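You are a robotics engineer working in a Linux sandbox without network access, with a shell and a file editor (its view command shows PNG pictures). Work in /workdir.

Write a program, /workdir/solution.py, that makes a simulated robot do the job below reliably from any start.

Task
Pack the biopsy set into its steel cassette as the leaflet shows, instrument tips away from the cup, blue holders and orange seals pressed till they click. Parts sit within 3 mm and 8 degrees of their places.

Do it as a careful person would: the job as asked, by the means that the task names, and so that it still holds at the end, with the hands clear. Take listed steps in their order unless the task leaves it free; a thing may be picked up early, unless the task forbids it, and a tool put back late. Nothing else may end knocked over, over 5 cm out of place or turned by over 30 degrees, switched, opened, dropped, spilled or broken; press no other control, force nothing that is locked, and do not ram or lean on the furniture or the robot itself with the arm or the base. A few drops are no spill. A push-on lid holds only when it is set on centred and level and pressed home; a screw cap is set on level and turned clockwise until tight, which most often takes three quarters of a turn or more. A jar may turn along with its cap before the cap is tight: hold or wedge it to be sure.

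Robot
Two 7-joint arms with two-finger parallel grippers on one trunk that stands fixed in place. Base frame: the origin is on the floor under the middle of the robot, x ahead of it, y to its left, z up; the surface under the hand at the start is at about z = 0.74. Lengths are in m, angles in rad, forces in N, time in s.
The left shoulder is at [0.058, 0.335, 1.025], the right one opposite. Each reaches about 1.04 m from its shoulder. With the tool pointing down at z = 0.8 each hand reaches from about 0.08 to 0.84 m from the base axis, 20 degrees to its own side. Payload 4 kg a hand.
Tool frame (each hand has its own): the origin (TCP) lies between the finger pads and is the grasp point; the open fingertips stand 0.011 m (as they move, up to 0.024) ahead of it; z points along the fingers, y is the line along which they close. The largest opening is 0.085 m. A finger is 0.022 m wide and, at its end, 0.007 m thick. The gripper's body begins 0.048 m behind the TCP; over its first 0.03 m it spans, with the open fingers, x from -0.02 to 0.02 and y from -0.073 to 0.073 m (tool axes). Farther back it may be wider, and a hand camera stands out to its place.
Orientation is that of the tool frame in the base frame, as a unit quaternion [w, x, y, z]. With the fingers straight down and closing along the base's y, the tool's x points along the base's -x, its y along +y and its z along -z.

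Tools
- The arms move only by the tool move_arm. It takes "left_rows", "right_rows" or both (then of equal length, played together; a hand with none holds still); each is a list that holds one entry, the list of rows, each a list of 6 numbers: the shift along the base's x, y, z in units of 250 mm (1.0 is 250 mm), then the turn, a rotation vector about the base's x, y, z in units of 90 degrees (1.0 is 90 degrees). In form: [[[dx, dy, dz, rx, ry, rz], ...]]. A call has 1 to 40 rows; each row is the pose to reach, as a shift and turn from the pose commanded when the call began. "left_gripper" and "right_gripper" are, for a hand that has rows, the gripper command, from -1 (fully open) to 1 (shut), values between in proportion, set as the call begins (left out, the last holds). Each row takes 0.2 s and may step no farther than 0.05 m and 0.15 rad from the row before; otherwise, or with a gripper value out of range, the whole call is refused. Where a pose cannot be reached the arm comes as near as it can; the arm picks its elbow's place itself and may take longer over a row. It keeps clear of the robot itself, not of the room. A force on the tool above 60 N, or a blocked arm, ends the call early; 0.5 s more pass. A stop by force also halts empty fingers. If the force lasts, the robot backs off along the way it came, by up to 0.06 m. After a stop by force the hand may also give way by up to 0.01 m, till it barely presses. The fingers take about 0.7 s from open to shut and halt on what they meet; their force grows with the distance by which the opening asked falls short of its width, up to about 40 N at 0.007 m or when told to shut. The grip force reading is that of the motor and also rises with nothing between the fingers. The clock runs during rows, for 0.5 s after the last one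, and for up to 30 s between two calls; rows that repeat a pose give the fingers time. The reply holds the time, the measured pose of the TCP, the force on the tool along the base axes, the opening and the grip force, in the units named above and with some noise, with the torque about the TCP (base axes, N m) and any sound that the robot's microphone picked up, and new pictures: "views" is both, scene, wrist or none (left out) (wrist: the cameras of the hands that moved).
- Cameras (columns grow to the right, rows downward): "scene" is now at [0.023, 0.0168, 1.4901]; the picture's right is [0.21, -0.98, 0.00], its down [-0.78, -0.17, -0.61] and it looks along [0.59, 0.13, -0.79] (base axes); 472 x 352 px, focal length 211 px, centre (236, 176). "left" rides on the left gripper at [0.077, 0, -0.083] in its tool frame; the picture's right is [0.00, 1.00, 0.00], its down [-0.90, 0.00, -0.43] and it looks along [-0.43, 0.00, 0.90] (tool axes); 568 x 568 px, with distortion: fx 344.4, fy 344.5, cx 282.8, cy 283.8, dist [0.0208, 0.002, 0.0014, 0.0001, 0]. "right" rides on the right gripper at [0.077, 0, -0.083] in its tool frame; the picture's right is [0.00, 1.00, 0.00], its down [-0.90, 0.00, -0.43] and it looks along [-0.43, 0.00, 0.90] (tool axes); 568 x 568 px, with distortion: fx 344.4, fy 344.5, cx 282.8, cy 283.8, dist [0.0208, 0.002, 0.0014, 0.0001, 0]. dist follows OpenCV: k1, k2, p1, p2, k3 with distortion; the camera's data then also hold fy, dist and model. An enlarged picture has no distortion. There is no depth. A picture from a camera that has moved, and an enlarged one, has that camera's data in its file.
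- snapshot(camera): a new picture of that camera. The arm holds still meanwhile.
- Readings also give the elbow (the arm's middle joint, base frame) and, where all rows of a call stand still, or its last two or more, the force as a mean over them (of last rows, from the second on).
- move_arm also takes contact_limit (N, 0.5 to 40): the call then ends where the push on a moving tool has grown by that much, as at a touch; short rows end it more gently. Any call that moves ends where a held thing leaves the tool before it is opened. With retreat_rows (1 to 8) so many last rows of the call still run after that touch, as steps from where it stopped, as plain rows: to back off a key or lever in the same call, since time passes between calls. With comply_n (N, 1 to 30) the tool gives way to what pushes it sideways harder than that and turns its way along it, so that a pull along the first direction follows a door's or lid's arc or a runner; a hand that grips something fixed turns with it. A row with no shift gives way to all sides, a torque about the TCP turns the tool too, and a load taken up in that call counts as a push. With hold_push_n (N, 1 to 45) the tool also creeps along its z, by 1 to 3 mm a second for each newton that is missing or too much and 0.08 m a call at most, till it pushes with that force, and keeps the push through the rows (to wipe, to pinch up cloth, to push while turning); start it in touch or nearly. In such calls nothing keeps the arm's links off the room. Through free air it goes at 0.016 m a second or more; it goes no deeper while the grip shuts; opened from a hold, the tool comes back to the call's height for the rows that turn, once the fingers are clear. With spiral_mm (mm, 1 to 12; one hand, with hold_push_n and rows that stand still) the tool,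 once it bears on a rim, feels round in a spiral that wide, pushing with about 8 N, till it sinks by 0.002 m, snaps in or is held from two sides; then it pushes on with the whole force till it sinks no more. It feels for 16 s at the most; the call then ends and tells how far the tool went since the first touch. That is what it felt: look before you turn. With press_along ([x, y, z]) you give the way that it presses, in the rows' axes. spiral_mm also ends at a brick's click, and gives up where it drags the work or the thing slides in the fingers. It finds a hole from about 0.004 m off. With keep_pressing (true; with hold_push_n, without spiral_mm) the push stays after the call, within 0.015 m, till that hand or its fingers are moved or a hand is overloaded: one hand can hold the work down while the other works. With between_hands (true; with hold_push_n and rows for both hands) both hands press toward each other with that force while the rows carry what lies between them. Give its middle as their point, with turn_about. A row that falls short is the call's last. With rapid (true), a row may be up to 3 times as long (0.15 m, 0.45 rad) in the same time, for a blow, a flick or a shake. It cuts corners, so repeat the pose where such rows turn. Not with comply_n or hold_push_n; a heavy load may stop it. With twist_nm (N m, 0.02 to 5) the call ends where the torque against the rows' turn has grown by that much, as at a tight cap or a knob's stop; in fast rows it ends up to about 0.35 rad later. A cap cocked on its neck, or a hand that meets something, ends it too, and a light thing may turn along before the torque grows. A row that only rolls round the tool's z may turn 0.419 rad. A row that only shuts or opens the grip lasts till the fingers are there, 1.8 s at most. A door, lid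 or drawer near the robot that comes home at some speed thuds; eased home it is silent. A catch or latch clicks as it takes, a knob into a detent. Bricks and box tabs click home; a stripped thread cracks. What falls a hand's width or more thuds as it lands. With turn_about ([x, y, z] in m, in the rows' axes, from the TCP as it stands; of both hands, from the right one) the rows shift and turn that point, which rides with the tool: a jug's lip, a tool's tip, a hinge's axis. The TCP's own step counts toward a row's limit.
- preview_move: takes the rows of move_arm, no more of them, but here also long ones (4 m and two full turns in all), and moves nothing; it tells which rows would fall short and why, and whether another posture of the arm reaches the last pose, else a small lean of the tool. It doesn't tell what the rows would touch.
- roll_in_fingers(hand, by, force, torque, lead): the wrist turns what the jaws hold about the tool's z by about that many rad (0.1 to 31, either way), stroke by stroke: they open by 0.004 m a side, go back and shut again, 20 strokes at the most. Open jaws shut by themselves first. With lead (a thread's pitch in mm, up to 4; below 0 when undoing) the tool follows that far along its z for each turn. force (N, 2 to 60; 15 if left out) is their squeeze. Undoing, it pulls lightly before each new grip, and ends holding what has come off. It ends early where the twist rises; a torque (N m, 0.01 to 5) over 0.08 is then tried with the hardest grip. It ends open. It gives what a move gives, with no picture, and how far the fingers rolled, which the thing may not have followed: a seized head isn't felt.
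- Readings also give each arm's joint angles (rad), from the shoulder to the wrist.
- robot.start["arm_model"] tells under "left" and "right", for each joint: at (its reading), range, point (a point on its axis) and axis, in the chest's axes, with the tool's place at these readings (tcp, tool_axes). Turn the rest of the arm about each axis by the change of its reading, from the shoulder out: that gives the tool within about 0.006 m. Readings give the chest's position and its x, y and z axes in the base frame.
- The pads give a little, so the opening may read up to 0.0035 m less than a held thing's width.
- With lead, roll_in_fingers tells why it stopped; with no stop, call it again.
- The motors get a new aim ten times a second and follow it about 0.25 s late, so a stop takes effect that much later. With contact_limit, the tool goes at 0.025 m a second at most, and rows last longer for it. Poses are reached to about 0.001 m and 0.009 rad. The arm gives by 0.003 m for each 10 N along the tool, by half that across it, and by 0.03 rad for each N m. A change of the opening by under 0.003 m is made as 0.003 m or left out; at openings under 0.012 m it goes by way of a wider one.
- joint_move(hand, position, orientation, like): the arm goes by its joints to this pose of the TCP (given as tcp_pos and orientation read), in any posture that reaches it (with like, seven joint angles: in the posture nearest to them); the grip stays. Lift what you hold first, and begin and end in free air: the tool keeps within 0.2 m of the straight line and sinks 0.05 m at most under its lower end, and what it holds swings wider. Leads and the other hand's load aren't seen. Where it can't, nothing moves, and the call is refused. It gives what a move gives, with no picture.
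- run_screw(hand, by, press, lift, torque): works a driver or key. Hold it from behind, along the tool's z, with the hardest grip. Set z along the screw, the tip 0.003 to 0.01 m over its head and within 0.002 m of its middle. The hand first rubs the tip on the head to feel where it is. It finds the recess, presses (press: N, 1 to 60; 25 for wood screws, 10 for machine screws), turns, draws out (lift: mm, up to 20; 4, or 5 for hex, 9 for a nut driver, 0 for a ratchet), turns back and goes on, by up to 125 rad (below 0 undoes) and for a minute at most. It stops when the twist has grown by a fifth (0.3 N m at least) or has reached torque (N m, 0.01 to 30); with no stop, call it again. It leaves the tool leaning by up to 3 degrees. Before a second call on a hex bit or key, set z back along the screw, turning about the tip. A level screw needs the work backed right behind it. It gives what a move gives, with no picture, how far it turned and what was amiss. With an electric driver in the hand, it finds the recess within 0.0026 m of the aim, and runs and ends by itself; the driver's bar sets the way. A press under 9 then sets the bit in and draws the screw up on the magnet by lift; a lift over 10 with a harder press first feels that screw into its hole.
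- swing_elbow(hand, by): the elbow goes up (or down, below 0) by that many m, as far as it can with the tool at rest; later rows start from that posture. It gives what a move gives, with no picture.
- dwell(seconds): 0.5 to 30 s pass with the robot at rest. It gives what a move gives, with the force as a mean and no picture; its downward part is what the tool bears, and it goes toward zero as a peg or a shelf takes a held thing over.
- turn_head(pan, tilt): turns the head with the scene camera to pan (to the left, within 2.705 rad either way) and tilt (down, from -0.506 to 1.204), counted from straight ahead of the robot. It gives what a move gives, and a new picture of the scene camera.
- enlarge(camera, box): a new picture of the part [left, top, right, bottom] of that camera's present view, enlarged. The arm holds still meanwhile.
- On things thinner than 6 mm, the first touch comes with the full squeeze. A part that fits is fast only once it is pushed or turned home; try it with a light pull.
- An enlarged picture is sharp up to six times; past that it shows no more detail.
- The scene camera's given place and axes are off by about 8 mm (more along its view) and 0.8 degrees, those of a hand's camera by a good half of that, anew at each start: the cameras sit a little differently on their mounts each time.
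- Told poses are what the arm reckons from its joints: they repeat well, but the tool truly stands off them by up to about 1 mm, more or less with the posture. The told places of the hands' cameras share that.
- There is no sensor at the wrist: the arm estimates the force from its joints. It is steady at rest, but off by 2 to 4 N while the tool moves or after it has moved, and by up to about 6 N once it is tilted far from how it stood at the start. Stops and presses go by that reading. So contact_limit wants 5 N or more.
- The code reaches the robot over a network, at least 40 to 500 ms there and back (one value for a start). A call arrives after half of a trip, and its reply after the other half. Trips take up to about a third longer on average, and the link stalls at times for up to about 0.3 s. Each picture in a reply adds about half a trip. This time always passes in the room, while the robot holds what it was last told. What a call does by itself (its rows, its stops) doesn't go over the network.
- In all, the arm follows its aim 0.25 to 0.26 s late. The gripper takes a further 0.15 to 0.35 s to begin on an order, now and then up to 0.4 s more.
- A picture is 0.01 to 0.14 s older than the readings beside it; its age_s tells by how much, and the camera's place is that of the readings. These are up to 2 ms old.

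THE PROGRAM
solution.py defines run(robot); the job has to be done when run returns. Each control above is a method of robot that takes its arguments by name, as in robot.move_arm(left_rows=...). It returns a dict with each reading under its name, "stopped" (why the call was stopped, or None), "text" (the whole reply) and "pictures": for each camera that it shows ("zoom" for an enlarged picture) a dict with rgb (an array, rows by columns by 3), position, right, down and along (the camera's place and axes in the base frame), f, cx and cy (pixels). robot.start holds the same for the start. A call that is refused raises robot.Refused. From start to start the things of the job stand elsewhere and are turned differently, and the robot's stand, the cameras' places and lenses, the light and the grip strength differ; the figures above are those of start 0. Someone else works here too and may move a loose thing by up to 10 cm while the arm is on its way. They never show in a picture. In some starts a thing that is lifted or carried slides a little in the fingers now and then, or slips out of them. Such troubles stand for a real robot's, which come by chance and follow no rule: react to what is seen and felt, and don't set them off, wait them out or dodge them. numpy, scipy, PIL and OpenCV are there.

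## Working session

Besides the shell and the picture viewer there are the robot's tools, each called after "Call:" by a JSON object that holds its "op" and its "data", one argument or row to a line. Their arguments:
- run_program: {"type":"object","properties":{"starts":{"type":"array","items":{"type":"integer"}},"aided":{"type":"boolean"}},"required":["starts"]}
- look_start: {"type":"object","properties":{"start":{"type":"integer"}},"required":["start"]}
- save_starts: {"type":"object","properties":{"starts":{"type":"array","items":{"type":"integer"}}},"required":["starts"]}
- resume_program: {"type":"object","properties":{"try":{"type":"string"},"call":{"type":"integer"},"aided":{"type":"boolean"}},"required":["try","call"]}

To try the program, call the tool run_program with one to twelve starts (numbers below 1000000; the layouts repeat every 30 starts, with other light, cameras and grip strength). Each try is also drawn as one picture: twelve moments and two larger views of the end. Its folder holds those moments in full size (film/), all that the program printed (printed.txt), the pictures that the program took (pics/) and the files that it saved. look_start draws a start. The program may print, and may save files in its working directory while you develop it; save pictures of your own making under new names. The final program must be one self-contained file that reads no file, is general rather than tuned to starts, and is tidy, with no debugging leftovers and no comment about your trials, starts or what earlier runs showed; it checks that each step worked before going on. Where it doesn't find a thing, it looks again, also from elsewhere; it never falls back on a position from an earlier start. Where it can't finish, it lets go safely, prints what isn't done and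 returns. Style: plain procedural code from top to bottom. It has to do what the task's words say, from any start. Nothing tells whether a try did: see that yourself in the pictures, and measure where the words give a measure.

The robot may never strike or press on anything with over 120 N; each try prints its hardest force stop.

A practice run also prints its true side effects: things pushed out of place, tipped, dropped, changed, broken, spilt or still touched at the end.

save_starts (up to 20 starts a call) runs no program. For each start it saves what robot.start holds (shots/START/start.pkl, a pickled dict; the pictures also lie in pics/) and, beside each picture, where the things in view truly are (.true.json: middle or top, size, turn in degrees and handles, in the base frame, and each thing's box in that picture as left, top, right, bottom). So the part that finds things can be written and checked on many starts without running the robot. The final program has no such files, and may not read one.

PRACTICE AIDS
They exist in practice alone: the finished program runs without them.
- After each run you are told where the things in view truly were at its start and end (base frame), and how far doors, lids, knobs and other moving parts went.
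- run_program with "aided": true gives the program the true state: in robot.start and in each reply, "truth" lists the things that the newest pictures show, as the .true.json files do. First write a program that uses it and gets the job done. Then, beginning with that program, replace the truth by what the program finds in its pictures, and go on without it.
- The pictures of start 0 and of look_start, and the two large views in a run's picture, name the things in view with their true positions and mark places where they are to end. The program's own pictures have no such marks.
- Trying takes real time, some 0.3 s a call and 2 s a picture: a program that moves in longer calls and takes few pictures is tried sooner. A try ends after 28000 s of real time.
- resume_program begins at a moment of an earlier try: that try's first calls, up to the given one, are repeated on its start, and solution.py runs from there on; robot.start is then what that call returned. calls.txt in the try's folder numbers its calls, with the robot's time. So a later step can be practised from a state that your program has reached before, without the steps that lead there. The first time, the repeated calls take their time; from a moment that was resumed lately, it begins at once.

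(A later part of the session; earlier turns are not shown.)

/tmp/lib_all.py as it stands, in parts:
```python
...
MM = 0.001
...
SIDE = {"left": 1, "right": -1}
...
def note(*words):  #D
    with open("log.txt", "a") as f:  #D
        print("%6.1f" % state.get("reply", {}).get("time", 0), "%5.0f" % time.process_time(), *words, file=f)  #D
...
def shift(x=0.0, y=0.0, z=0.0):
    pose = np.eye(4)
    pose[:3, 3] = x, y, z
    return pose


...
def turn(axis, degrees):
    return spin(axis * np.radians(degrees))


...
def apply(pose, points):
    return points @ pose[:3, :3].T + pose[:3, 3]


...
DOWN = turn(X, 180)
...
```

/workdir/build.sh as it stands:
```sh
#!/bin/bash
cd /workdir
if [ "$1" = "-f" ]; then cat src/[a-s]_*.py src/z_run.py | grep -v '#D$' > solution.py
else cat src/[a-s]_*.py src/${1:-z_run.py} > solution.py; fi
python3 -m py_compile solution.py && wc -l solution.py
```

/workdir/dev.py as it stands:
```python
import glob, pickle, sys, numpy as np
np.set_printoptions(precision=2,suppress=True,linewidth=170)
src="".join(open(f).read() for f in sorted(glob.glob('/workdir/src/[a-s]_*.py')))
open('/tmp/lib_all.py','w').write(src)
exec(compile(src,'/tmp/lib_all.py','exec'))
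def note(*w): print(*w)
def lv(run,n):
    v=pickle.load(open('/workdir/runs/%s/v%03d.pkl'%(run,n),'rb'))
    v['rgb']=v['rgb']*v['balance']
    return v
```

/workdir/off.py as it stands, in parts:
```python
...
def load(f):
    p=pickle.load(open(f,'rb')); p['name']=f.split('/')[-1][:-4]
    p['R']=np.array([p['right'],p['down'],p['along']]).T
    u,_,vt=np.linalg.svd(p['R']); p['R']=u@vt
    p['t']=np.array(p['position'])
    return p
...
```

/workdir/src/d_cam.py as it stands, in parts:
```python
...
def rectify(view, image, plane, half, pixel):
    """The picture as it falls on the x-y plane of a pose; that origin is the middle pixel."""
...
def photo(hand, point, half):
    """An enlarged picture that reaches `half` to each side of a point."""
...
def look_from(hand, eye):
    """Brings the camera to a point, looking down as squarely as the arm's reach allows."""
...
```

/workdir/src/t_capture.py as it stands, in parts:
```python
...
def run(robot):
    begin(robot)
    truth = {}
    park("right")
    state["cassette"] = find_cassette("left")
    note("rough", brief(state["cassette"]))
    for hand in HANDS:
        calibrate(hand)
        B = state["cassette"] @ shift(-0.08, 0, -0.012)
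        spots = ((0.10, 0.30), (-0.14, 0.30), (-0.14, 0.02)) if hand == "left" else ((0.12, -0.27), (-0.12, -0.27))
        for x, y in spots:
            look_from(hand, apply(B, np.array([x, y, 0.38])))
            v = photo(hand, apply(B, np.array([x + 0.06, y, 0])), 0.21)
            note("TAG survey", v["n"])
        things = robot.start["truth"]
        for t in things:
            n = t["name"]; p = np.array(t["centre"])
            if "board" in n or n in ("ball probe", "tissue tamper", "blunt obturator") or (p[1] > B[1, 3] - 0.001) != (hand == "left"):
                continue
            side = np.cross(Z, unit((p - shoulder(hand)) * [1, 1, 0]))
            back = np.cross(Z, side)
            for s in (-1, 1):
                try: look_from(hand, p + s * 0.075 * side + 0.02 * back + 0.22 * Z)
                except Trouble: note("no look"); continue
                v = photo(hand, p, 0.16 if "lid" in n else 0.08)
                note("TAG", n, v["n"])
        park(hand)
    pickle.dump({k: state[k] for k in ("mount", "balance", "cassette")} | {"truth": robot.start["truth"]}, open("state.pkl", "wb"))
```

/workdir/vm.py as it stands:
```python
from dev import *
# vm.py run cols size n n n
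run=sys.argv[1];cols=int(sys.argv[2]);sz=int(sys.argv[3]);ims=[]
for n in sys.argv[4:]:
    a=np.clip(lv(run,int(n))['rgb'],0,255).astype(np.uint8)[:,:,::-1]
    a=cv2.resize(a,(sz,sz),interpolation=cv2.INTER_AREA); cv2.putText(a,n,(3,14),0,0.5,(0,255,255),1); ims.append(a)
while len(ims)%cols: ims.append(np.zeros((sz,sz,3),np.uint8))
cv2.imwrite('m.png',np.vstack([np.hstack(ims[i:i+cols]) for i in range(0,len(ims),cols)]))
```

View /workdir/m.png

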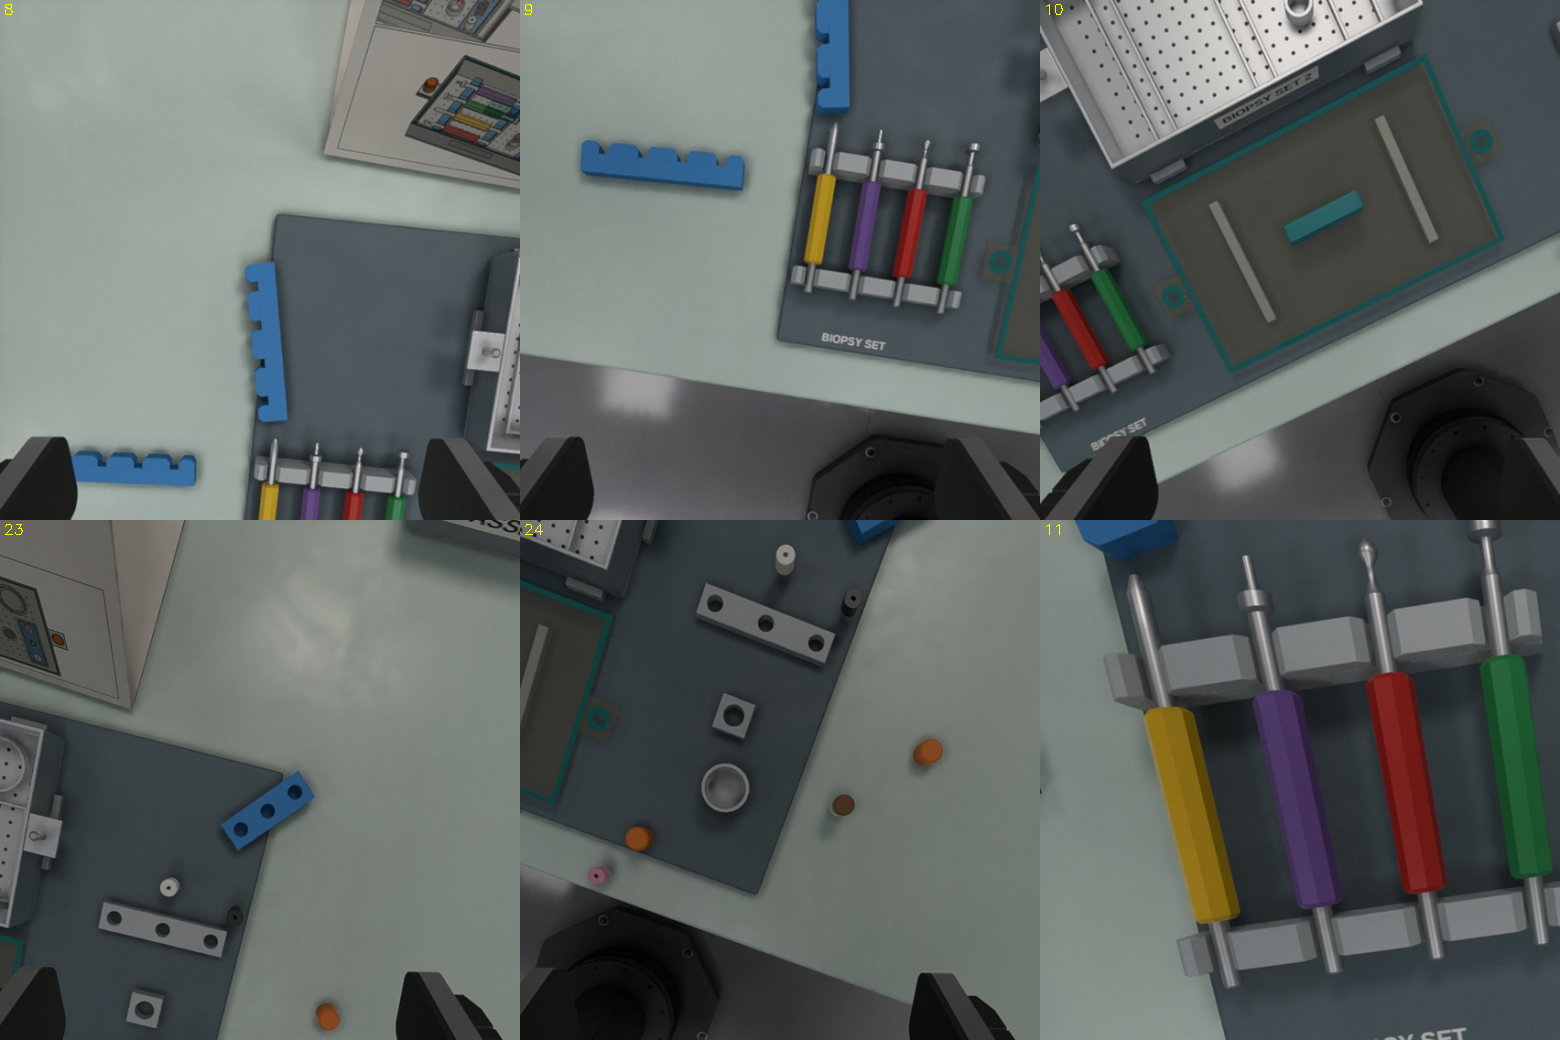

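```bash
cd /workdir && python3 vm.py 010_start0 4 400 13 15 25 27 29 31 33 35 37 39 28 32
```

```text
(no output)
```

View /workdir/m.png

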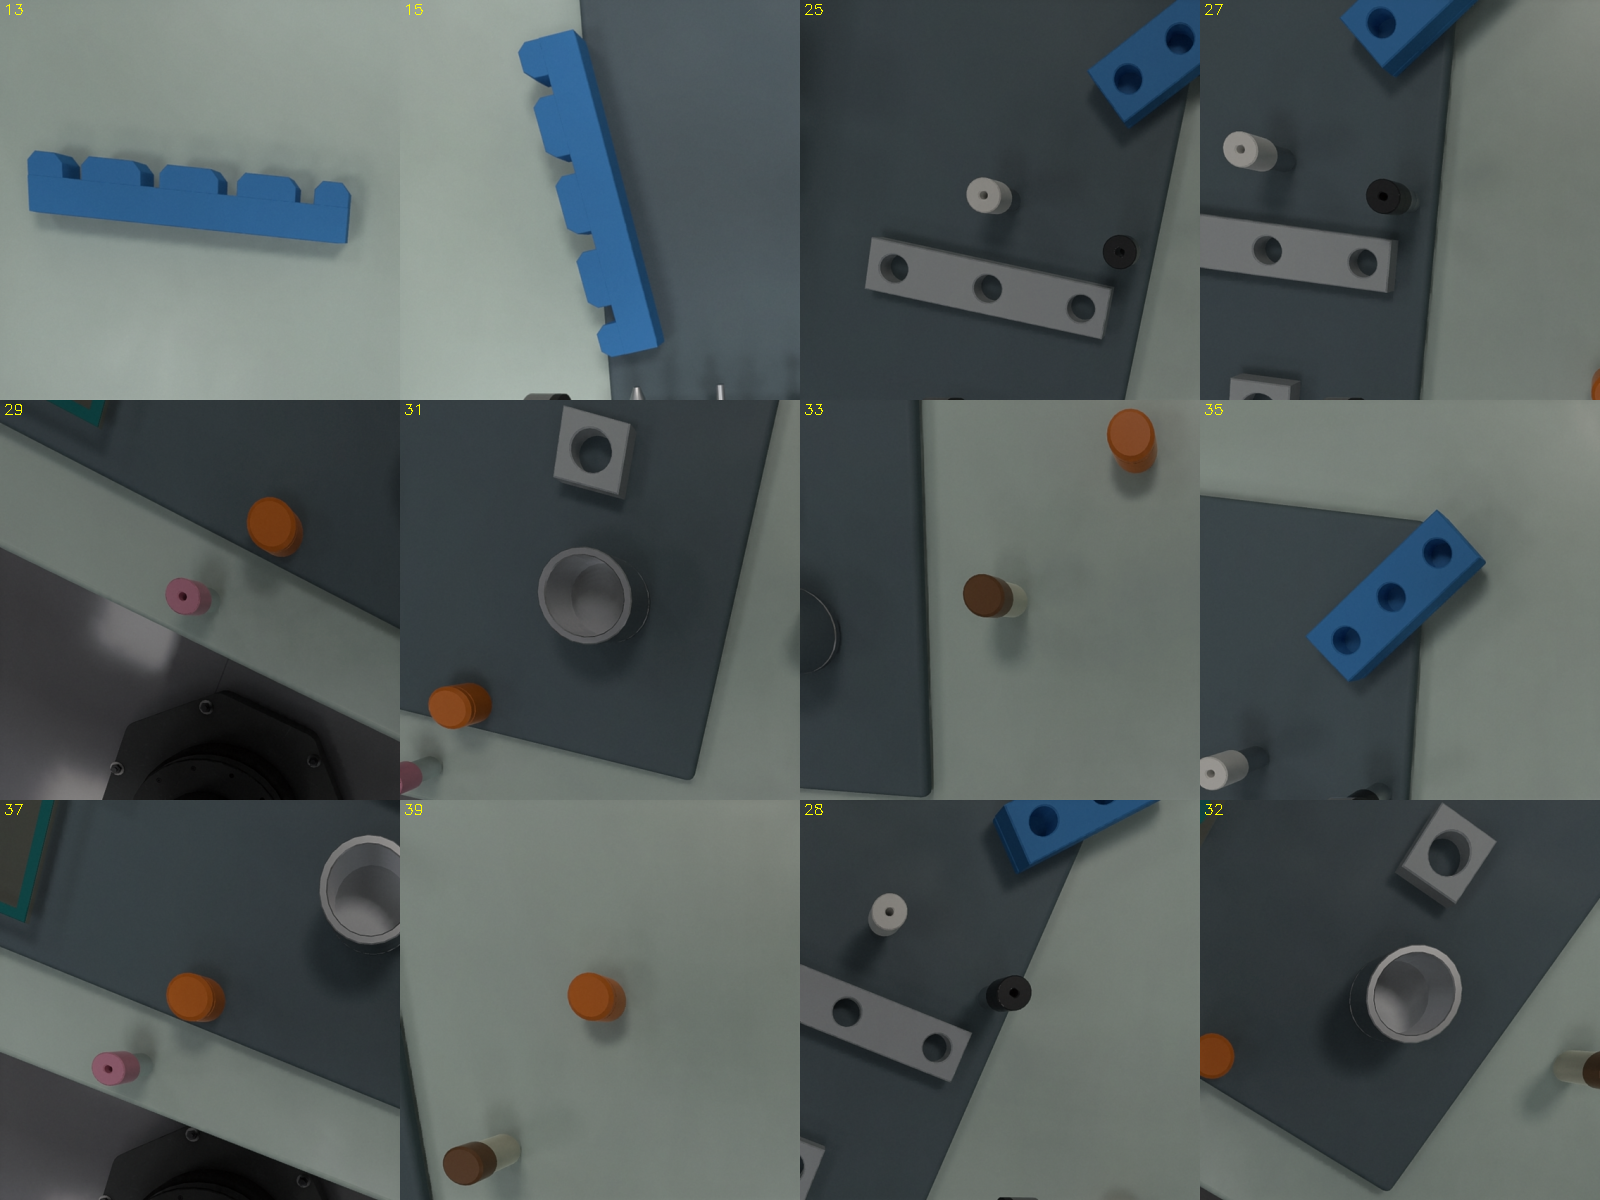

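```bash
cd /workdir && cat >> dev.py <<'EOF'
def gridrect(v,plane,half,pixel,step=10,gain=1.3):
    im=np.clip(rectify(v,v['rgb'].astype(np.float32),plane,half,pixel)*gain,0,255).astype(np.uint8)[:,:,::-1].copy()
    h,w=im.shape[:2]
    for k in range(-300,300):
        u=int(round(w//2+k*MM/pixel)); t=int(round(h//2+k*MM/pixel))
        if 0<=u<w:
            cv2.line(im,(u,0),(u,10 if k%5==0 else 4),(0,0,255),1)
            if k%step==0: cv2.putText(im,str(k),(u+2,22),0,0.4,(0,0,255),1); im[::4,u]=(0,0,255)
        if 0<=t<h:
            cv2.line(im,(0,t),(10 if k%5==0 else 4,t),(0,0,255),1)
            if k%step==0: cv2.putText(im,str(k),(12,t-2),0,0.4,(0,0,255),1); im[t,::4]=(0,0,255)
    return im
def stack(ims,out='m.png'):
    w=max(i.shape[1] for i in ims)
    cv2.imwrite(out,np.vstack([np.pad(i,((0,4),(0,w-i.shape[1]),(0,0))) for i in ims]))
def row(ims):
    h=max(i.shape[0] for i in ims)
    return np.hstack([np.pad(i,((0,h-i.shape[0]),(0,4),(0,0))) for i in ims])
EOF
python3 - <<'EOF'
import os; os.chdir('/workdir')
from dev import *
R='010_start0'
ims=[gridrect(lv(R,n),shift(0.585,0.497,0.752)@turn(Z,-177+90)@DOWN,(0.068,0.018),0.1*MM) for n in (13,14)]
ims+=[gridrect(lv(R,n),shift(0.568,0.339,0.765)@DOWN,(0.068,0.022),0.1*MM) for n in (11,12)]
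stack(ims)
EOF
```

```text
(no output)
```

View /workdir/m.png

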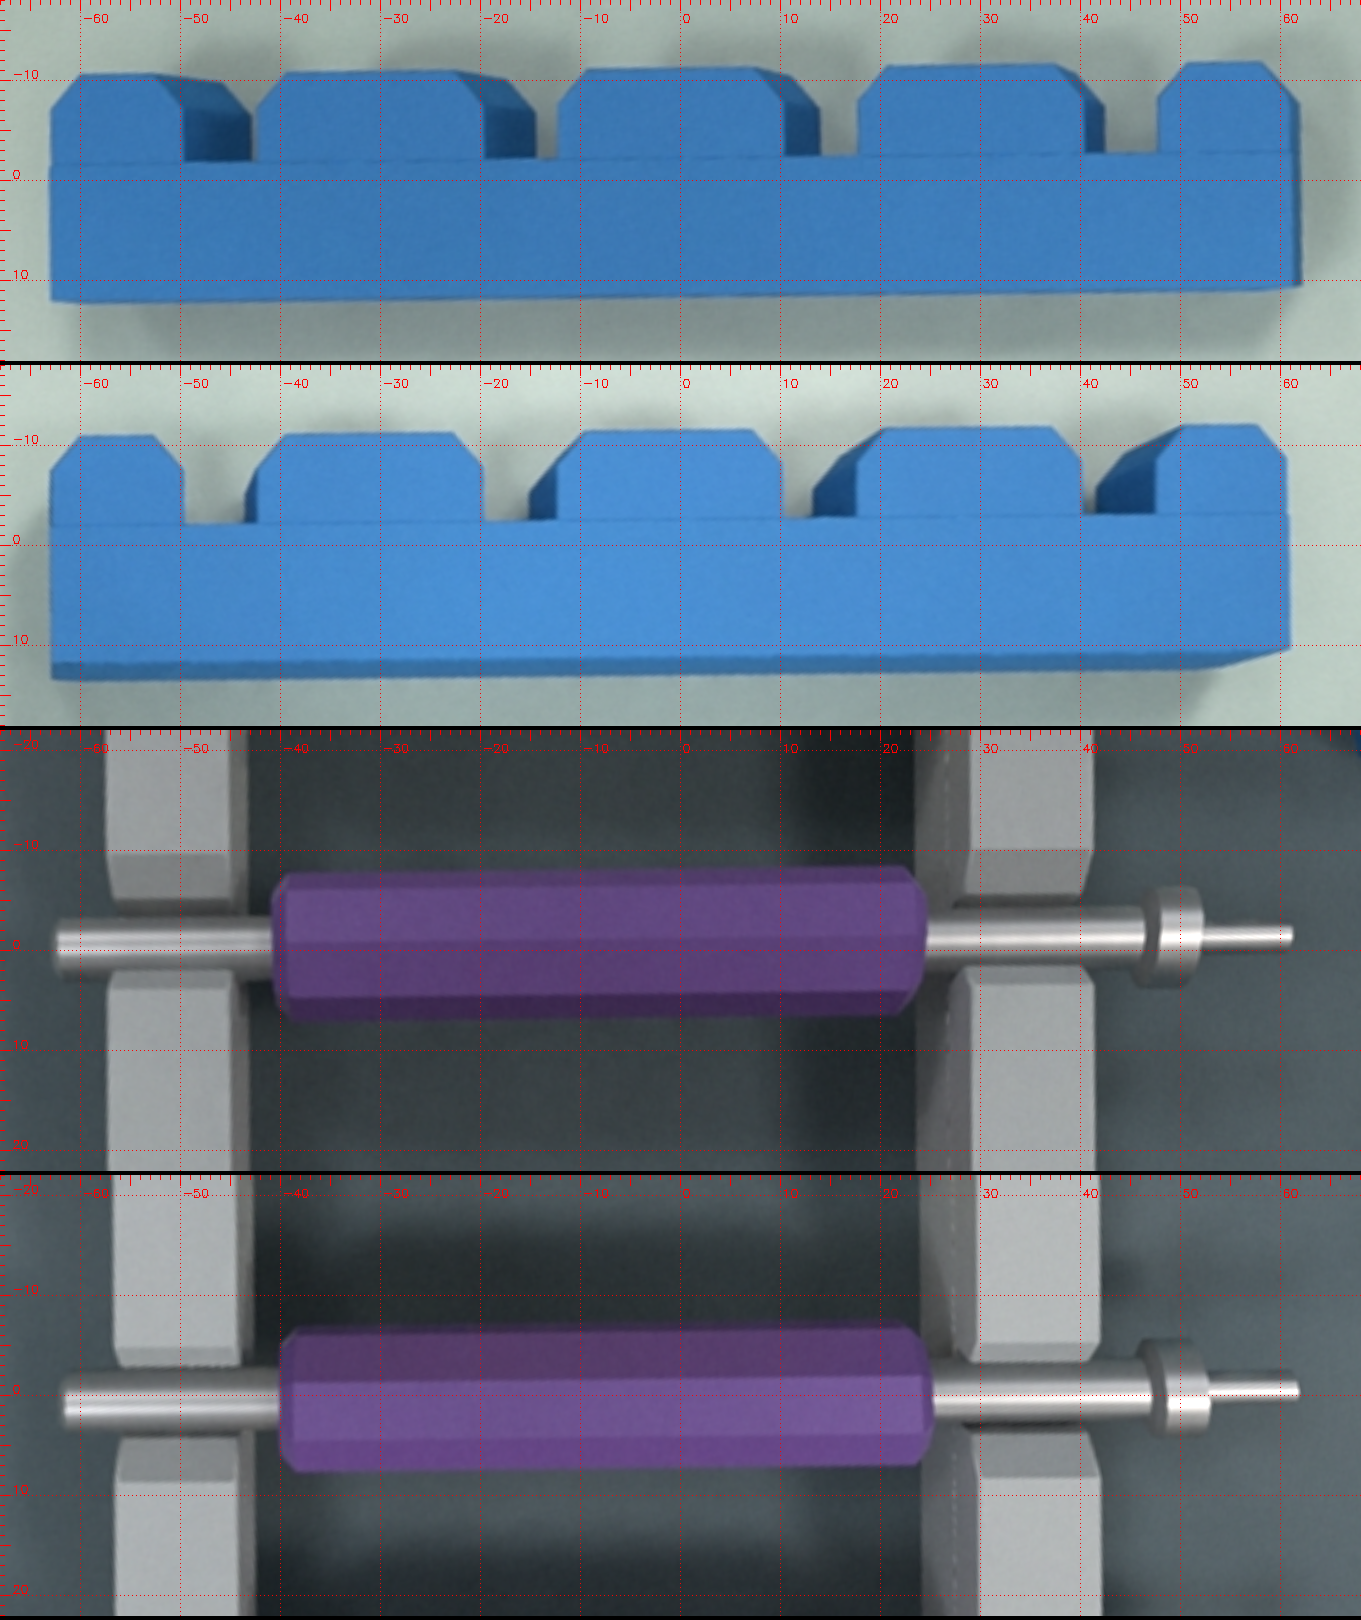

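```bash
cd /workdir && python3 - <<'EOF'
import os; os.chdir('/workdir')
from dev import *
R='010_start0'
B=shift(0.635,0.1,0.748)
P=lambda x,y,z:B@shift(x*MM,y*MM,z*MM)@turn(Z,-90)@DOWN
ims=[gridrect(lv(R,10),P(-83,0,12),(0.15,0.09),0.2*MM,gain=1.8)]
ims+=[row([gridrect(lv(R,n),P(25,-225,14),(0.06,0.02),0.16*MM,gain=1.8) for n in (25,26)])]
ims+=[row([gridrect(lv(R,n),P(-40,-225,14),(0.025,0.025),0.16*MM,gain=1.8) for n in (31,32,24)])]
stack(ims)
EOF
```

```text
(no output)
```

View /workdir/m.png

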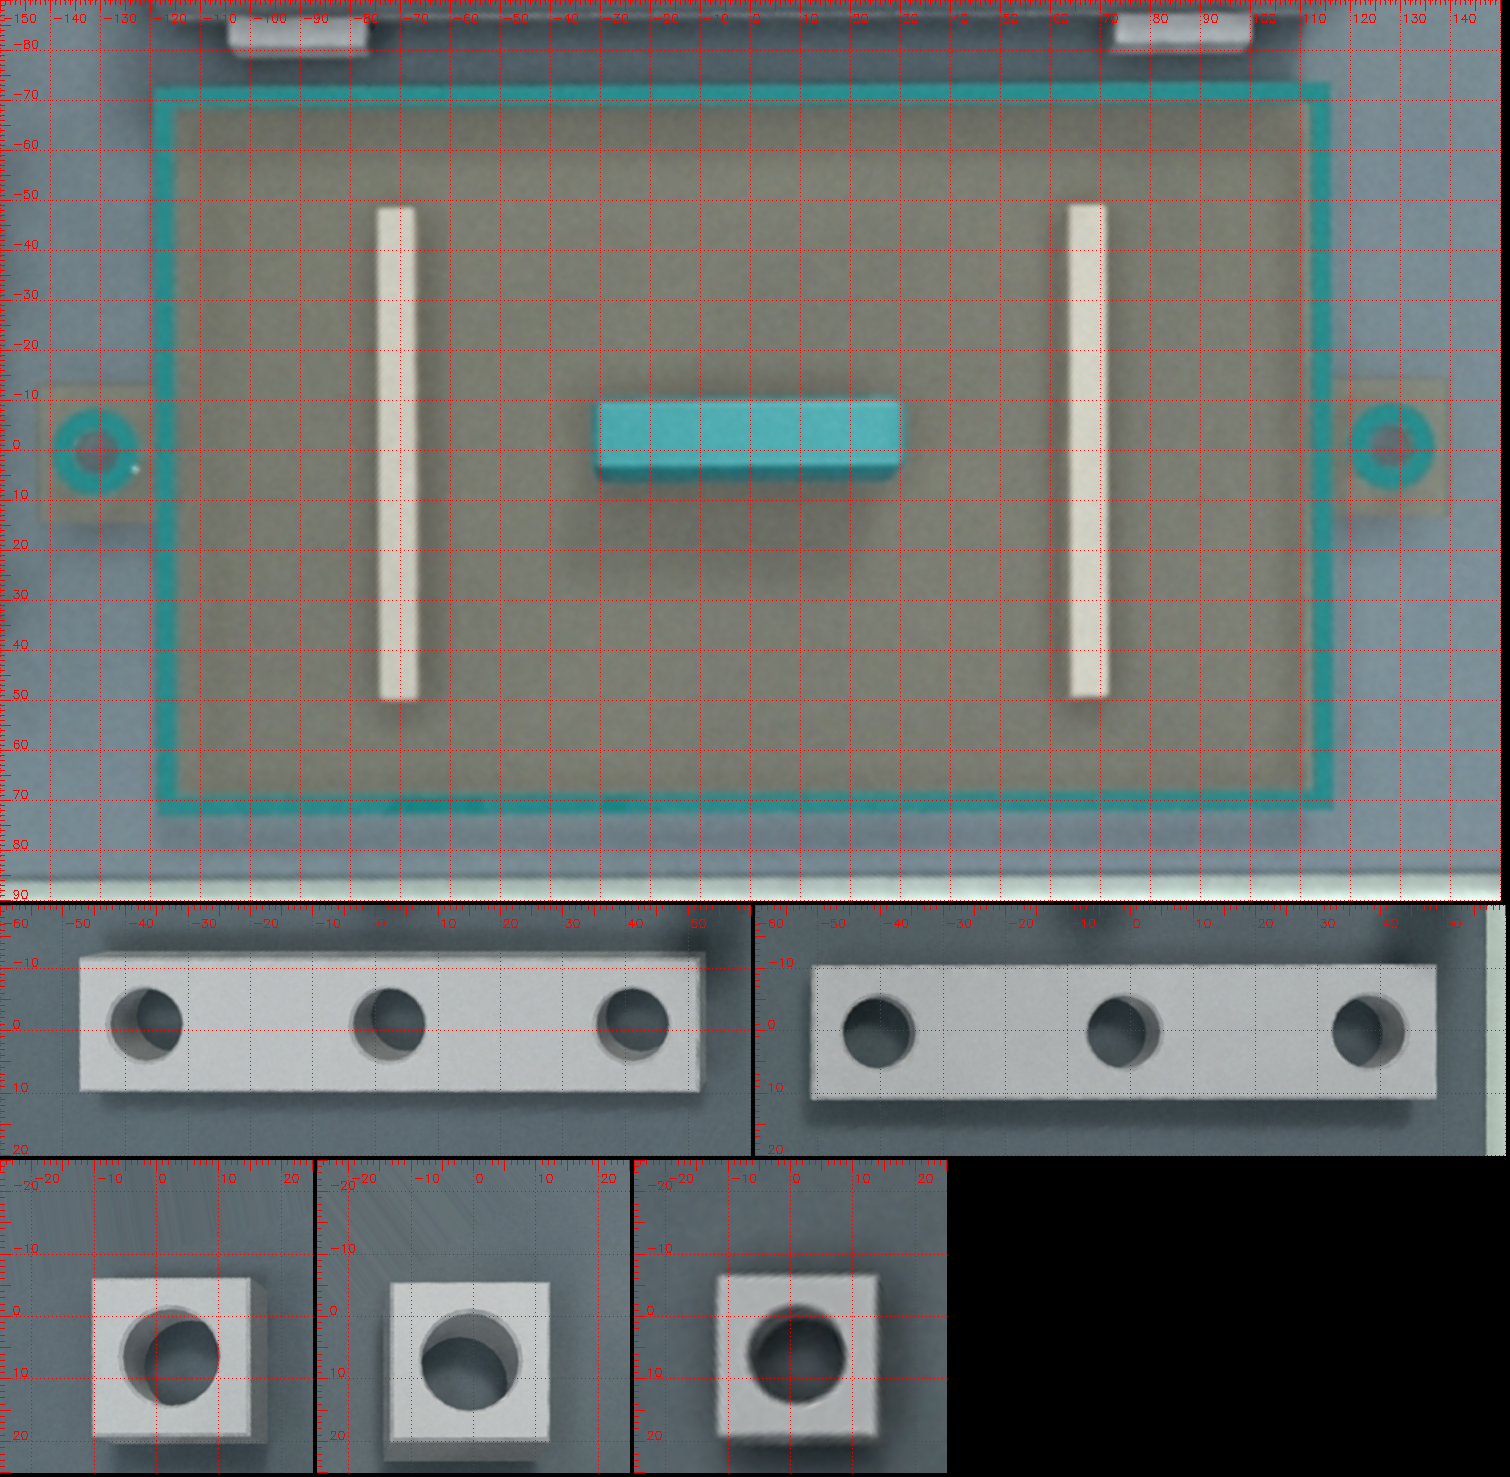

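```bash
cd /workdir
python3 - <<'EOF'
import glob,json
for s in range(10):
    T={}
    for f in glob.glob('/workdir/shots/%d/pics/*.true.json'%s):
        d=json.load(open(f)); d=d if isinstance(d,list) else d.get('things',d)
        for t in d: T[(t['name'],tuple(t['centre']))]=t
    b=[t for t in T.values() if 'board' in t['name']][0]['centre']
    o=[]
    for t in T.values():
        n=t['name']
        if any(k in n for k in ('board','probe','obtur','tamper ','gauge','lid','bin')) and 'seal' not in n: continue
        w=n.split(); n=w[0][:2] if 'bush' in n else w[-1][:4]
        o.append('%s(%d,%d,%d%s)'%(n,1000*(t['centre'][0]-b[0]),1000*(t['centre'][1]-b[1]),1000*t['foot_top_z'][0]-740,(' t%d'%t['tilt'] if t['tilt'] else '')+(' y%d'%t['yaw'] if n in('bar','leaf') else '')))
    print(s,b[:2],' '.join(o))
EOF
```

```text
0 [0.635, 0.1] tamp(-67,170,16 t15) wh(62,-225,8) bl(52,-279,8) pi(-195,-168,0) cup(-98,-239,8) vial(-79,-326,0) bar(-50,397,0 t90 y-177) bar(67,287,8 t90 y-51) bloc(137,-284,8) seal(-158,-187,8) seal(-17,-376,0)
1 [0.585, 0.0] tamp(-66,170,16 t15) wh(52,-269,8) bl(112,-305,-4 t86) pi(-196,12,0) cup(60,-189,8) vial(-115,-241,8) bar(-178,241,0 t76 y180) bar(103,246,8 t90 y140) bloc(109,-255,8) seal(249,-301,0) seal(-53,-271,8)
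2 [0.585, 0.05] tamp(-66,169,16 t15) wh(25,-224,8) bl(-14,-301,0) pi(-92,-324,0) cup(250,-320,0) vial(168,-268,8) bar(44,315,0 t91 y90) bar(-89,412,0 t90 y-69) bloc(109,-255,8) seal(-185,-122,0) seal(-119,-380,0)
3 [0.585, 0.0] tamp(-66,170,16 t15) wh(70,-220,8) bl(104,-297,0) pi(-180,-171,0) cup(138,-177,8) vial(-184,-26,0) bar(-195,154,0 t90 y-8) bar(72,301,0 t91 y90) bloc(109,-255,8) seal(-39,-330,0) seal(-20,-379,0)
4 [0.635, 0.05] tamp(-67,169,16 t15) wh(25,-224,8) bl(40,-281,8) pi(-69,-362,0) cup(226,-339,0) vial(-187,5,0) bar(-63,375,0 t90 y-6) bar(149,374,0 t90 y-34) bloc(109,-255,8) seal(-197,124,0) seal(-201,-194,0)
5 [0.635, -0.05] tamp(-67,169,16 t15) wh(54,-287,8) bl(25,-265,8) pi(34,-347,0) cup(-79,-373,0) vial(-184,-133,0) bar(-7,393,0 t90 y-17) bar(197,330,0 t90 y102) bloc(109,-255,8) seal(56,-388,0) seal(-162,-307,0)
6 [0.535, -0.1] tamp(-67,170,16 t15) wh(25,-225,8) bl(25,-265,8) pi(133,-359,0) cup(-92,-399,0) vial(180,-121,0) bar(124,207,8 t90 y-51) bar(-109,384,0 t90 y26) bloc(109,-255,8) seal(-193,-271,-3 t87) seal(52,-369,0)
7 [0.635, 0.1] tamp(-67,170,16 t15) wh(25,-225,8) bl(25,-265,8) pi(262,-294,0) cup(154,-345,0) vial(57,-394,0) bar(84,317,0 t88 y90) bar(89,199,8 y-90) bloc(109,-255,8) seal(-111,-277,8) seal(74,-220,8)
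8 [0.635, 0.0] tamp(-67,170,16 t15) wh(25,-225,8) bl(42,-286,8) pi(-136,-320,0) cup(73,-388,0) vial(197,-303,0) bar(115,213,8 t90 y-107) bar(75,370,0 t90 y25) bloc(103,-231,8) seal(-188,-132,0) seal(-136,-277,8)
9 [0.635, -0.05] tamp(-67,169,16 t15) wh(25,-225,8) bl(74,-308,-4 t86) pi(85,-203,8) cup(0,-327,0) vial(-45,-268,8) bar(80,281,8 t90 y99) bar(-118,383,0 t90 y37) bloc(109,-255,8) seal(292,-219,0) cass(79,0,8)
```

```bash
cd /workdir && python3 - <<'EOF'
s=open('src/t_capture.py').read()
a=s.index('        spots = ((0.10'); b=s.index('        things = ')
s=s[:a]+'''        for x, y in ((0.19, 0.13), (0.19, 0.40), (-0.11, 0.40), (-0.11, 0.13)):
            y *= SIDE[hand]
            look_from(hand, apply(B, np.array([x - 0.06, y, 0.38])))
            v = photo(hand, apply(B, np.array([x, y, 0])), 0.21)
            note("TAG survey", v["n"])
'''+s[b:]
s=s.replace('if "board" in n or','if "board" in n or n == "cassette" or "leaflet" in n or "bin" in n or')
s=s.replace('''            side = np.cross''','''            if p[0] > B[0, 3] + 0.17: p = p - 0.0 * X
            side = np.cross''').replace("0.02 * back + 0.22 * Z","(0.05 if p[0] > B[0, 3] + 0.15 else 0.02) * back + (0.3 if p[0] > B[0, 3] + 0.15 else 0.22) * Z")
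open('src/t_capture.py','w').write(s)
EOF
./build.sh t_capture.py
```

```text
403 solution.py
```

Call:
{"op": "run_program", "data": {
  "starts": [1,2,6,7,9],
  "aided": true
}}

```text
start 1: the program ran to its end; ended at 194 s after 93 calls; force stops 0; side effects: none; picture: runs/011_start1/film.png
truly, at the start (base frame, m): ball probe middle [0.518, 0.204, 0.765], turned 180.0 degrees; blunt obturator middle [0.518, 0.272, 0.765], turned 180.0 degrees; tissue tamper middle [0.518, 0.17, 0.765], turned 180.0 degrees; depth gauge middle [0.517, 0.239, 0.765], turned -180.0 degrees; white guide bush middle [0.637, -0.269, 0.762], turned -70.0 degrees; black guide bush middle [0.698, -0.305, 0.746], turned 3.0 degrees; pink guide bush middle [0.388, 0.012, 0.754], turned 171.0 degrees; small steel cup middle [0.645, -0.189, 0.762], turned -73.0 degrees; steam indicator vial middle [0.469, -0.241, 0.764], turned 176.0 degrees; cassette lid middle [0.502, 0.0, 0.766], turned -90.0 degrees; notched silicone bar middle [0.407, 0.241, 0.752], turned 180.0 degrees; notched silicone bar middle [0.689, 0.246, 0.754], turned 140.0 degrees; silicone guide block middle [0.695, -0.255, 0.755], turned -90.0 degrees; tamper seal middle [0.834, -0.301, 0.748], turned -116.0 degrees; tamper seal middle [0.531, -0.271, 0.756], turned -179.0 degrees; biopsy set board middle [0.585, 0.0, 0.755], turned -90.0 degrees
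truly, at the end (base frame, m): ball probe middle [0.518, 0.204, 0.765], turned 180.0 degrees; blunt obturator middle [0.518, 0.272, 0.765], turned 180.0 degrees; tissue tamper middle [0.518, 0.17, 0.765], turned 180.0 degrees; depth gauge middle [0.517, 0.239, 0.765], turned -180.0 degrees; pink guide bush middle [0.388, 0.012, 0.754], turned 171.0 degrees; small steel cup middle [0.645, -0.189, 0.762], turned -73.0 degrees; steam indicator vial middle [0.469, -0.241, 0.764], turned 176.0 degrees; cassette lid middle [0.502, 0.0, 0.766], turned -90.0 degrees; notched silicone bar middle [0.407, 0.241, 0.752], turned 180.0 degrees; notched silicone bar middle [0.689, 0.246, 0.754], turned 140.0 degrees; silicone guide block middle [0.695, -0.255, 0.755], turned -90.0 degrees; tamper seal middle [0.531, -0.271, 0.756], turned -179.0 degrees

start 2: the program ran to its end; ended at 162 s after 93 calls; force stops 0; side effects: none; picture: runs/011_start2/film.png
truly, at the start (base frame, m): ball probe middle [0.518, 0.254, 0.765], turned 180.0 degrees; blunt obturator middle [0.518, 0.322, 0.765], turned 180.0 degrees; tissue tamper middle [0.518, 0.22, 0.765], turned 180.0 degrees; depth gauge middle [0.517, 0.289, 0.765], turned -180.0 degrees; white guide bush middle [0.61, -0.175, 0.762], turned -90.0 degrees; black guide bush middle [0.571, -0.251, 0.754], turned -171.0 degrees; pink guide bush middle [0.492, -0.274, 0.754], turned -139.0 degrees; small steel cup middle [0.835, -0.27, 0.754], turned 22.0 degrees; steam indicator vial middle [0.753, -0.218, 0.764], turned 77.0 degrees; cassette lid middle [0.502, 0.05, 0.766], turned -90.0 degrees; notched silicone bar middle [0.629, 0.365, 0.752], turned 90.0 degrees; notched silicone bar middle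 [0.495, 0.462, 0.746], turned -69.0 degrees; silicone guide block middle [0.695, -0.205, 0.755], turned -90.0 degrees; tamper seal middle [0.399, -0.072, 0.748], turned -176.0 degrees; tamper seal middle [0.465, -0.33, 0.748], turned 138.0 degrees; biopsy set board middle [0.585, 0.05, 0.755], turned -90.0 degrees
truly, at the end (base frame, m): ball probe middle [0.518, 0.254, 0.765], turned 180.0 degrees; blunt obturator middle [0.518, 0.322, 0.765], turned 180.0 degrees; tissue tamper middle [0.518, 0.22, 0.765], turned 180.0 degrees; depth gauge middle [0.517, 0.289, 0.765], turned -180.0 degrees; pink guide bush middle [0.492, -0.274, 0.754], turned -139.0 degrees; small steel cup middle [0.835, -0.27, 0.754], turned 22.0 degrees; cassette lid middle [0.502, 0.05, 0.766], turned -90.0 degrees; notched silicone bar middle [0.629, 0.365, 0.752], turned 90.0 degrees; notched silicone bar middle [0.495, 0.462, 0.746], turned -69.0 degrees; silicone guide block middle [0.695, -0.205, 0.755], turned -90.0 degrees; tamper seal middle [0.465, -0.33, 0.748], turned 138.0 degrees

start 6: the program ran to its end; ended at 178 s after 93 calls; force stops 0; side effects: none; picture: runs/011_start6/film.png
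truly, at the start (base frame, m): ball probe middle [0.468, 0.104, 0.765], turned 180.0 degrees; blunt obturator middle [0.468, 0.172, 0.765], turned 180.0 degrees; tissue tamper middle [0.468, 0.07, 0.765], turned 180.0 degrees; depth gauge middle [0.467, 0.139, 0.765], turned -180.0 degrees; white guide bush middle [0.56, -0.325, 0.762], turned -90.0 degrees; black guide bush middle [0.56, -0.365, 0.762], turned -90.0 degrees; pink guide bush middle [0.668, -0.459, 0.754], turned -77.0 degrees; small steel cup middle [0.443, -0.499, 0.754], turned -86.0 degrees; steam indicator vial middle [0.716, -0.221, 0.756], turned -80.0 degrees; cassette lid middle [0.452, -0.1, 0.766], turned -90.0 degrees; notched silicone bar middle [0.659, 0.107, 0.754], turned -51.0 degrees; notched silicone bar middle [0.426, 0.284, 0.746], turned 26.0 degrees; silicone guide block middle [0.645, -0.355, 0.755], turned -90.0 degrees; tamper seal middle [0.342, -0.371, 0.749], turned -94.0 degrees; tamper seal middle [0.588, -0.469, 0.748], turned -125.0 degrees; biopsy set board middle [0.535, -0.1, 0.755], turned -90.0 degrees
truly, at the end (base frame, m): ball probe middle [0.468, 0.104, 0.765], turned 180.0 degrees; blunt obturator middle [0.468, 0.172, 0.765], turned 180.0 degrees; tissue tamper middle [0.468, 0.07, 0.765], turned 180.0 degrees; depth gauge middle [0.467, 0.139, 0.765], turned -180.0 degrees; white guide bush middle [0.56, -0.325, 0.762], turned -90.0 degrees; black guide bush middle [0.56, -0.365, 0.762], turned -90.0 degrees; small steel cup middle [0.443, -0.499, 0.754], turned -86.0 degrees; cassette lid middle [0.452, -0.1, 0.766], turned -90.0 degrees; notched silicone bar middle [0.659, 0.107, 0.754], turned -51.0 degrees; notched silicone bar middle [0.426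, 0.284, 0.746], turned 26.0 degrees; silicone guide block middle [0.645, -0.355, 0.755], turned -90.0 degrees; tamper seal middle [0.342, -0.371, 0.749], turned -94.0 degrees; tamper seal middle [0.588, -0.469, 0.748], turned -125.0 degrees

start 7: the program ran to its end; ended at 152 s after 93 calls; force stops 0; side effects: none; picture: runs/011_start7/film.png
truly, at the start (base frame, m): ball probe middle [0.568, 0.304, 0.765], turned 180.0 degrees; blunt obturator middle [0.568, 0.372, 0.765], turned 180.0 degrees; tissue tamper middle [0.568, 0.27, 0.765], turned 180.0 degrees; depth gauge middle [0.567, 0.339, 0.765], turned -180.0 degrees; white guide bush middle [0.66, -0.125, 0.762], turned -90.0 degrees; black guide bush middle [0.66, -0.165, 0.762], turned -90.0 degrees; pink guide bush middle [0.897, -0.194, 0.754], turned -115.0 degrees; small steel cup middle [0.789, -0.245, 0.754], turned 119.0 degrees; steam indicator vial middle [0.693, -0.294, 0.756], turned -24.0 degrees; cassette lid middle [0.552, 0.1, 0.766], turned -90.0 degrees; notched silicone bar middle [0.72, 0.418, 0.751], turned 90.0 degrees; notched silicone bar middle [0.725, 0.3, 0.759], turned -90.0 degrees; silicone guide block middle [0.745, -0.155, 0.755], turned -90.0 degrees; tamper seal middle [0.523, -0.177, 0.756], turned -159.0 degrees; tamper seal middle [0.71, -0.12, 0.756], turned 83.0 degrees; biopsy set board middle [0.635, 0.1, 0.755], turned -90.0 degrees
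truly, at the end (base frame, m): ball probe middle [0.568, 0.304, 0.765], turned 180.0 degrees; blunt obturator middle [0.568, 0.372, 0.765], turned 180.0 degrees; tissue tamper middle [0.568, 0.27, 0.765], turned 180.0 degrees; depth gauge middle [0.567, 0.339, 0.765], turned -180.0 degrees; white guide bush middle [0.66, -0.125, 0.762], turned -90.0 degrees; black guide bush middle [0.66, -0.165, 0.762], turned -90.0 degrees; small steel cup middle [0.789, -0.245, 0.754], turned 119.0 degrees; cassette lid middle [0.552, 0.1, 0.766], turned -90.0 degrees; notched silicone bar middle [0.72, 0.418, 0.751], turned 90.0 degrees; notched silicone bar middle [0.725, 0.3, 0.759], turned -90.0 degrees; silicone guide block middle [0.745, -0.155, 0.755], turned -90.0 degrees; tamper seal middle [0.71, -0.12, 0.756], turned 83.0 degrees

start 9: the program ran to its end; ended at 140 s after 85 calls; force stops 0; side effects: none; picture: runs/011_start9/film.png
truly, at the start (base frame, m): ball probe middle [0.568, 0.154, 0.765], turned 180.0 degrees; blunt obturator middle [0.568, 0.222, 0.765], turned 180.0 degrees; tissue tamper middle [0.568, 0.12, 0.765], turned 180.0 degrees; depth gauge middle [0.567, 0.189, 0.765], turned -180.0 degrees; white guide bush middle [0.66, -0.275, 0.762], turned -90.0 degrees; black guide bush middle [0.71, -0.358, 0.746], turned 179.0 degrees; pink guide bush middle [0.721, -0.253, 0.762], turned -134.0 degrees; small steel cup middle [0.635, -0.377, 0.754], turned 14.0 degrees; steam indicator vial middle [0.59, -0.318, 0.764], turned 150.0 degrees; cassette lid middle [0.552, -0.05, 0.766], turned -90.0 degrees; notched silicone bar middle [0.716, 0.231, 0.754], turned 99.0 degrees; notched silicone bar middle [0.517,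 0.333, 0.746], turned 37.0 degrees; silicone guide block middle [0.745, -0.305, 0.755], turned -90.0 degrees; tamper seal middle [0.927, -0.269, 0.748], turned -123.0 degrees; biopsy set board middle [0.635, -0.05, 0.755], turned -90.0 degrees; instrument cassette middle [0.715, -0.05, 0.775], turned -90.0 degrees
truly, at the end (base frame, m): ball probe middle [0.568, 0.154, 0.765], turned 180.0 degrees; blunt obturator middle [0.568, 0.222, 0.765], turned 180.0 degrees; tissue tamper middle [0.568, 0.12, 0.765], turned 180.0 degrees; depth gauge middle [0.567, 0.189, 0.765], turned -180.0 degrees; small steel cup middle [0.635, -0.377, 0.754], turned 14.0 degrees; cassette lid middle [0.552, -0.05, 0.766], turned -90.0 degrees; notched silicone bar middle [0.716, 0.231, 0.754], turned 99.0 degrees; notched silicone bar middle [0.517, 0.333, 0.746], turned 37.0 degrees; silicone guide block middle [0.745, -0.305, 0.755], turned -90.0 degrees; tamper seal middle [0.927, -0.269, 0.748], turned -123.0 degrees
```

```bash
cd /workdir && for s in 1 2 6 7 9; do echo "== $s"; grep -E 'enlarge keys|rough|cassette \[|no look|reach' runs/011_start$s/log.txt | cut -c14-200;  grep calib runs/011_start$s/log.txt | awk '{printf "%s/%s ",$4,$NF}'; echo;  grep 'TAG survey' runs/011_start$s/log.txt | awk '{printf "%s ",$NF}'; echo; done | cut -c1-330; python3 - <<'EOF'
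import os; os.chdir('/workdir')
from dev import *
import re
ims=[]
for s in (9,6):
    R='011_start%d'%s
    ns=[int(l.split()[-1]) for l in open('runs/%s/log.txt'%R) if 'TAG survey' in l]
    ims.append(row([cv2.resize(np.clip(lv(R,n)['rgb'],0,255).astype(np.uint8)[:,:,::-1],(390,390),interpolation=cv2.INTER_AREA) for n in ns[:4]]))
    ims.append(row([cv2.resize(np.clip(lv(R,n)['rgb'],0,255).astype(np.uint8)[:,:,::-1],(390,390),interpolation=cv2.INTER_AREA) for n in ns[4:]]))
stack(ims)
EOF
```

```text
== 1
enlarge keys ['stopped', 'text', '1.24 times; it has an f, cx and cy of its own', 'truth', 'pictures'] ['position', 'right', 'down', 'along', 'f', 'cx', 'cy', 'age_s', 'rgb']
rough [659.3, 6.3, 752.0] [0.0, 0.0, 0.0]
cassette [664.4, -0.2, 753.1] [0.0, 0.0, -0.1] steel [174.12212 186.89554 194.62909] mount [84.4, -2.7, -86.6] [-20.6, -20.0, 88.6]
cassette [665.9, 0.7, 752.0] [0.0, 0.0, -0.2] steel [150.18182 154.26532 153.88652] mount [72.8, 1.2, -77.6] [-20.5, -20.0, 89.1]
153/0.063 149/0.099 141/0.122 168/0.221 155/0.236 161/0.255 152/0.049 146/0.049 155/0.107 159/0.185 151/0.281 153/0.301 
8 9 10 11 28 29 30 31 
== 2
enlarge keys ['stopped', 'text', '1.24 times; it has an f, cx and cy of its own', 'truth', 'pictures'] ['position', 'right', 'down', 'along', 'f', 'cx', 'cy', 'age_s', 'rgb']
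rough [666.0, 60.1, 752.0] [0.0, 0.0, 0.1]
cassette [665.0, 49.9, 752.3] [0.0, 0.0, -0.3] steel [172.78508 180.87468 194.7849 ] mount [78.5, 5.6, -77.0] [-19.9, -20.6, 88.8]
cassette [664.9, 49.6, 752.2] [0.0, 0.0, -0.5] steel [133.35765 140.56464 150.81018] mount [74.0, -1.3, -85.9] [-20.5, -19.5, 88.7]
158/0.076 147/0.105 144/0.121 169/0.274 153/0.356 156/0.482 162/0.102 155/0.098 157/0.244 163/0.342 150/0.361 156/0.42 
8 9 10 11 26 27 28 29 
== 6
enlarge keys ['stopped', 'text', '1.25 times; it has an f, cx and cy of its own', 'truth', 'pictures'] ['position', 'right', 'down', 'along', 'f', 'cx', 'cy', 'age_s', 'rgb']
rough [615.7, -90.9, 752.0] [0.0, 0.0, -0.0]
cassette [615.8, -99.8, 752.2] [0.0, 0.0, 1.4] steel [194.69485 196.42159 192.64694] mount [81.9, -8.4, -92.4] [-21.3, -18.9, 86.9]
cassette [615.1, -99.7, 752.4] [0.0, 0.0, -0.4] steel [166.59445 172.09624 170.5399 ] mount [78.9, -2.3, -77.5] [-20.3, -19.9, 88.4]
117/0.063 144/0.249 134/0.744 139/2.038 122/2.313 153/3.708 158/0.107 149/0.087 159/0.139 158/0.192 150/0.274 155/0.368 
8 9 10 11 26 27 28 29 
== 7
enlarge keys ['stopped', 'text', '1.25 times; it has an f, cx and cy of its own', 'truth', 'pictures'] ['position', 'right', 'down', 'along', 'f', 'cx', 'cy', 'age_s', 'rgb']
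rough [713.5, 106.2, 752.0] [0.0, 0.0, 0.1]
cassette [715.4, 100.2, 752.5] [0.0, 0.0, -0.0] steel [181.20033 184.00455 181.03975] mount [76.8, 2.1, -80.2] [-19.4, -20.3, 88.4]
cassette [715.5, 99.9, 751.6] [0.0, 0.0, -0.2] steel [190.59889 197.27548 198.44553] mount [78.8, -1.6, -82.1] [-19.8, -20.5, 88.5]
154/0.066 137/0.07 138/0.08 151/0.166 150/0.18 155/0.255 154/0.054 152/0.051 152/0.192 164/0.269 150/0.248 153/0.343 
8 9 10 11 26 27 28 29 
== 9
enlarge keys ['stopped', 'text', '1.25 times; it has an f, cx and cy of its own', 'truth', 'pictures'] ['position', 'right', 'down', 'along', 'f', 'cx', 'cy', 'age_s', 'rgb']
rough [716.9, -47.0, 752.0] [0.0, 0.0, -2.2]
cassette [718.1, -48.5, 743.0] [0.0, 0.0, -0.5] steel [184.28653 191.81456 195.81711] mount [60.8, 0.3, -76.7] [-18.0, -17.4, 89.4]
cassette [714.8, -49.9, 751.4] [0.0, 0.0, 0.4] steel [145.44246 150.6768  153.82527] mount [82.1, 0.2, -87.1] [-19.8, -20.3, 88.1]
131/0.053 144/0.23 142/0.346 152/2.134 132/2.497 148/3.243 152/0.06 152/0.08 157/0.125 156/0.257 154/0.233 155/0.241 
8 9 10 11 24 25 26 27 
```

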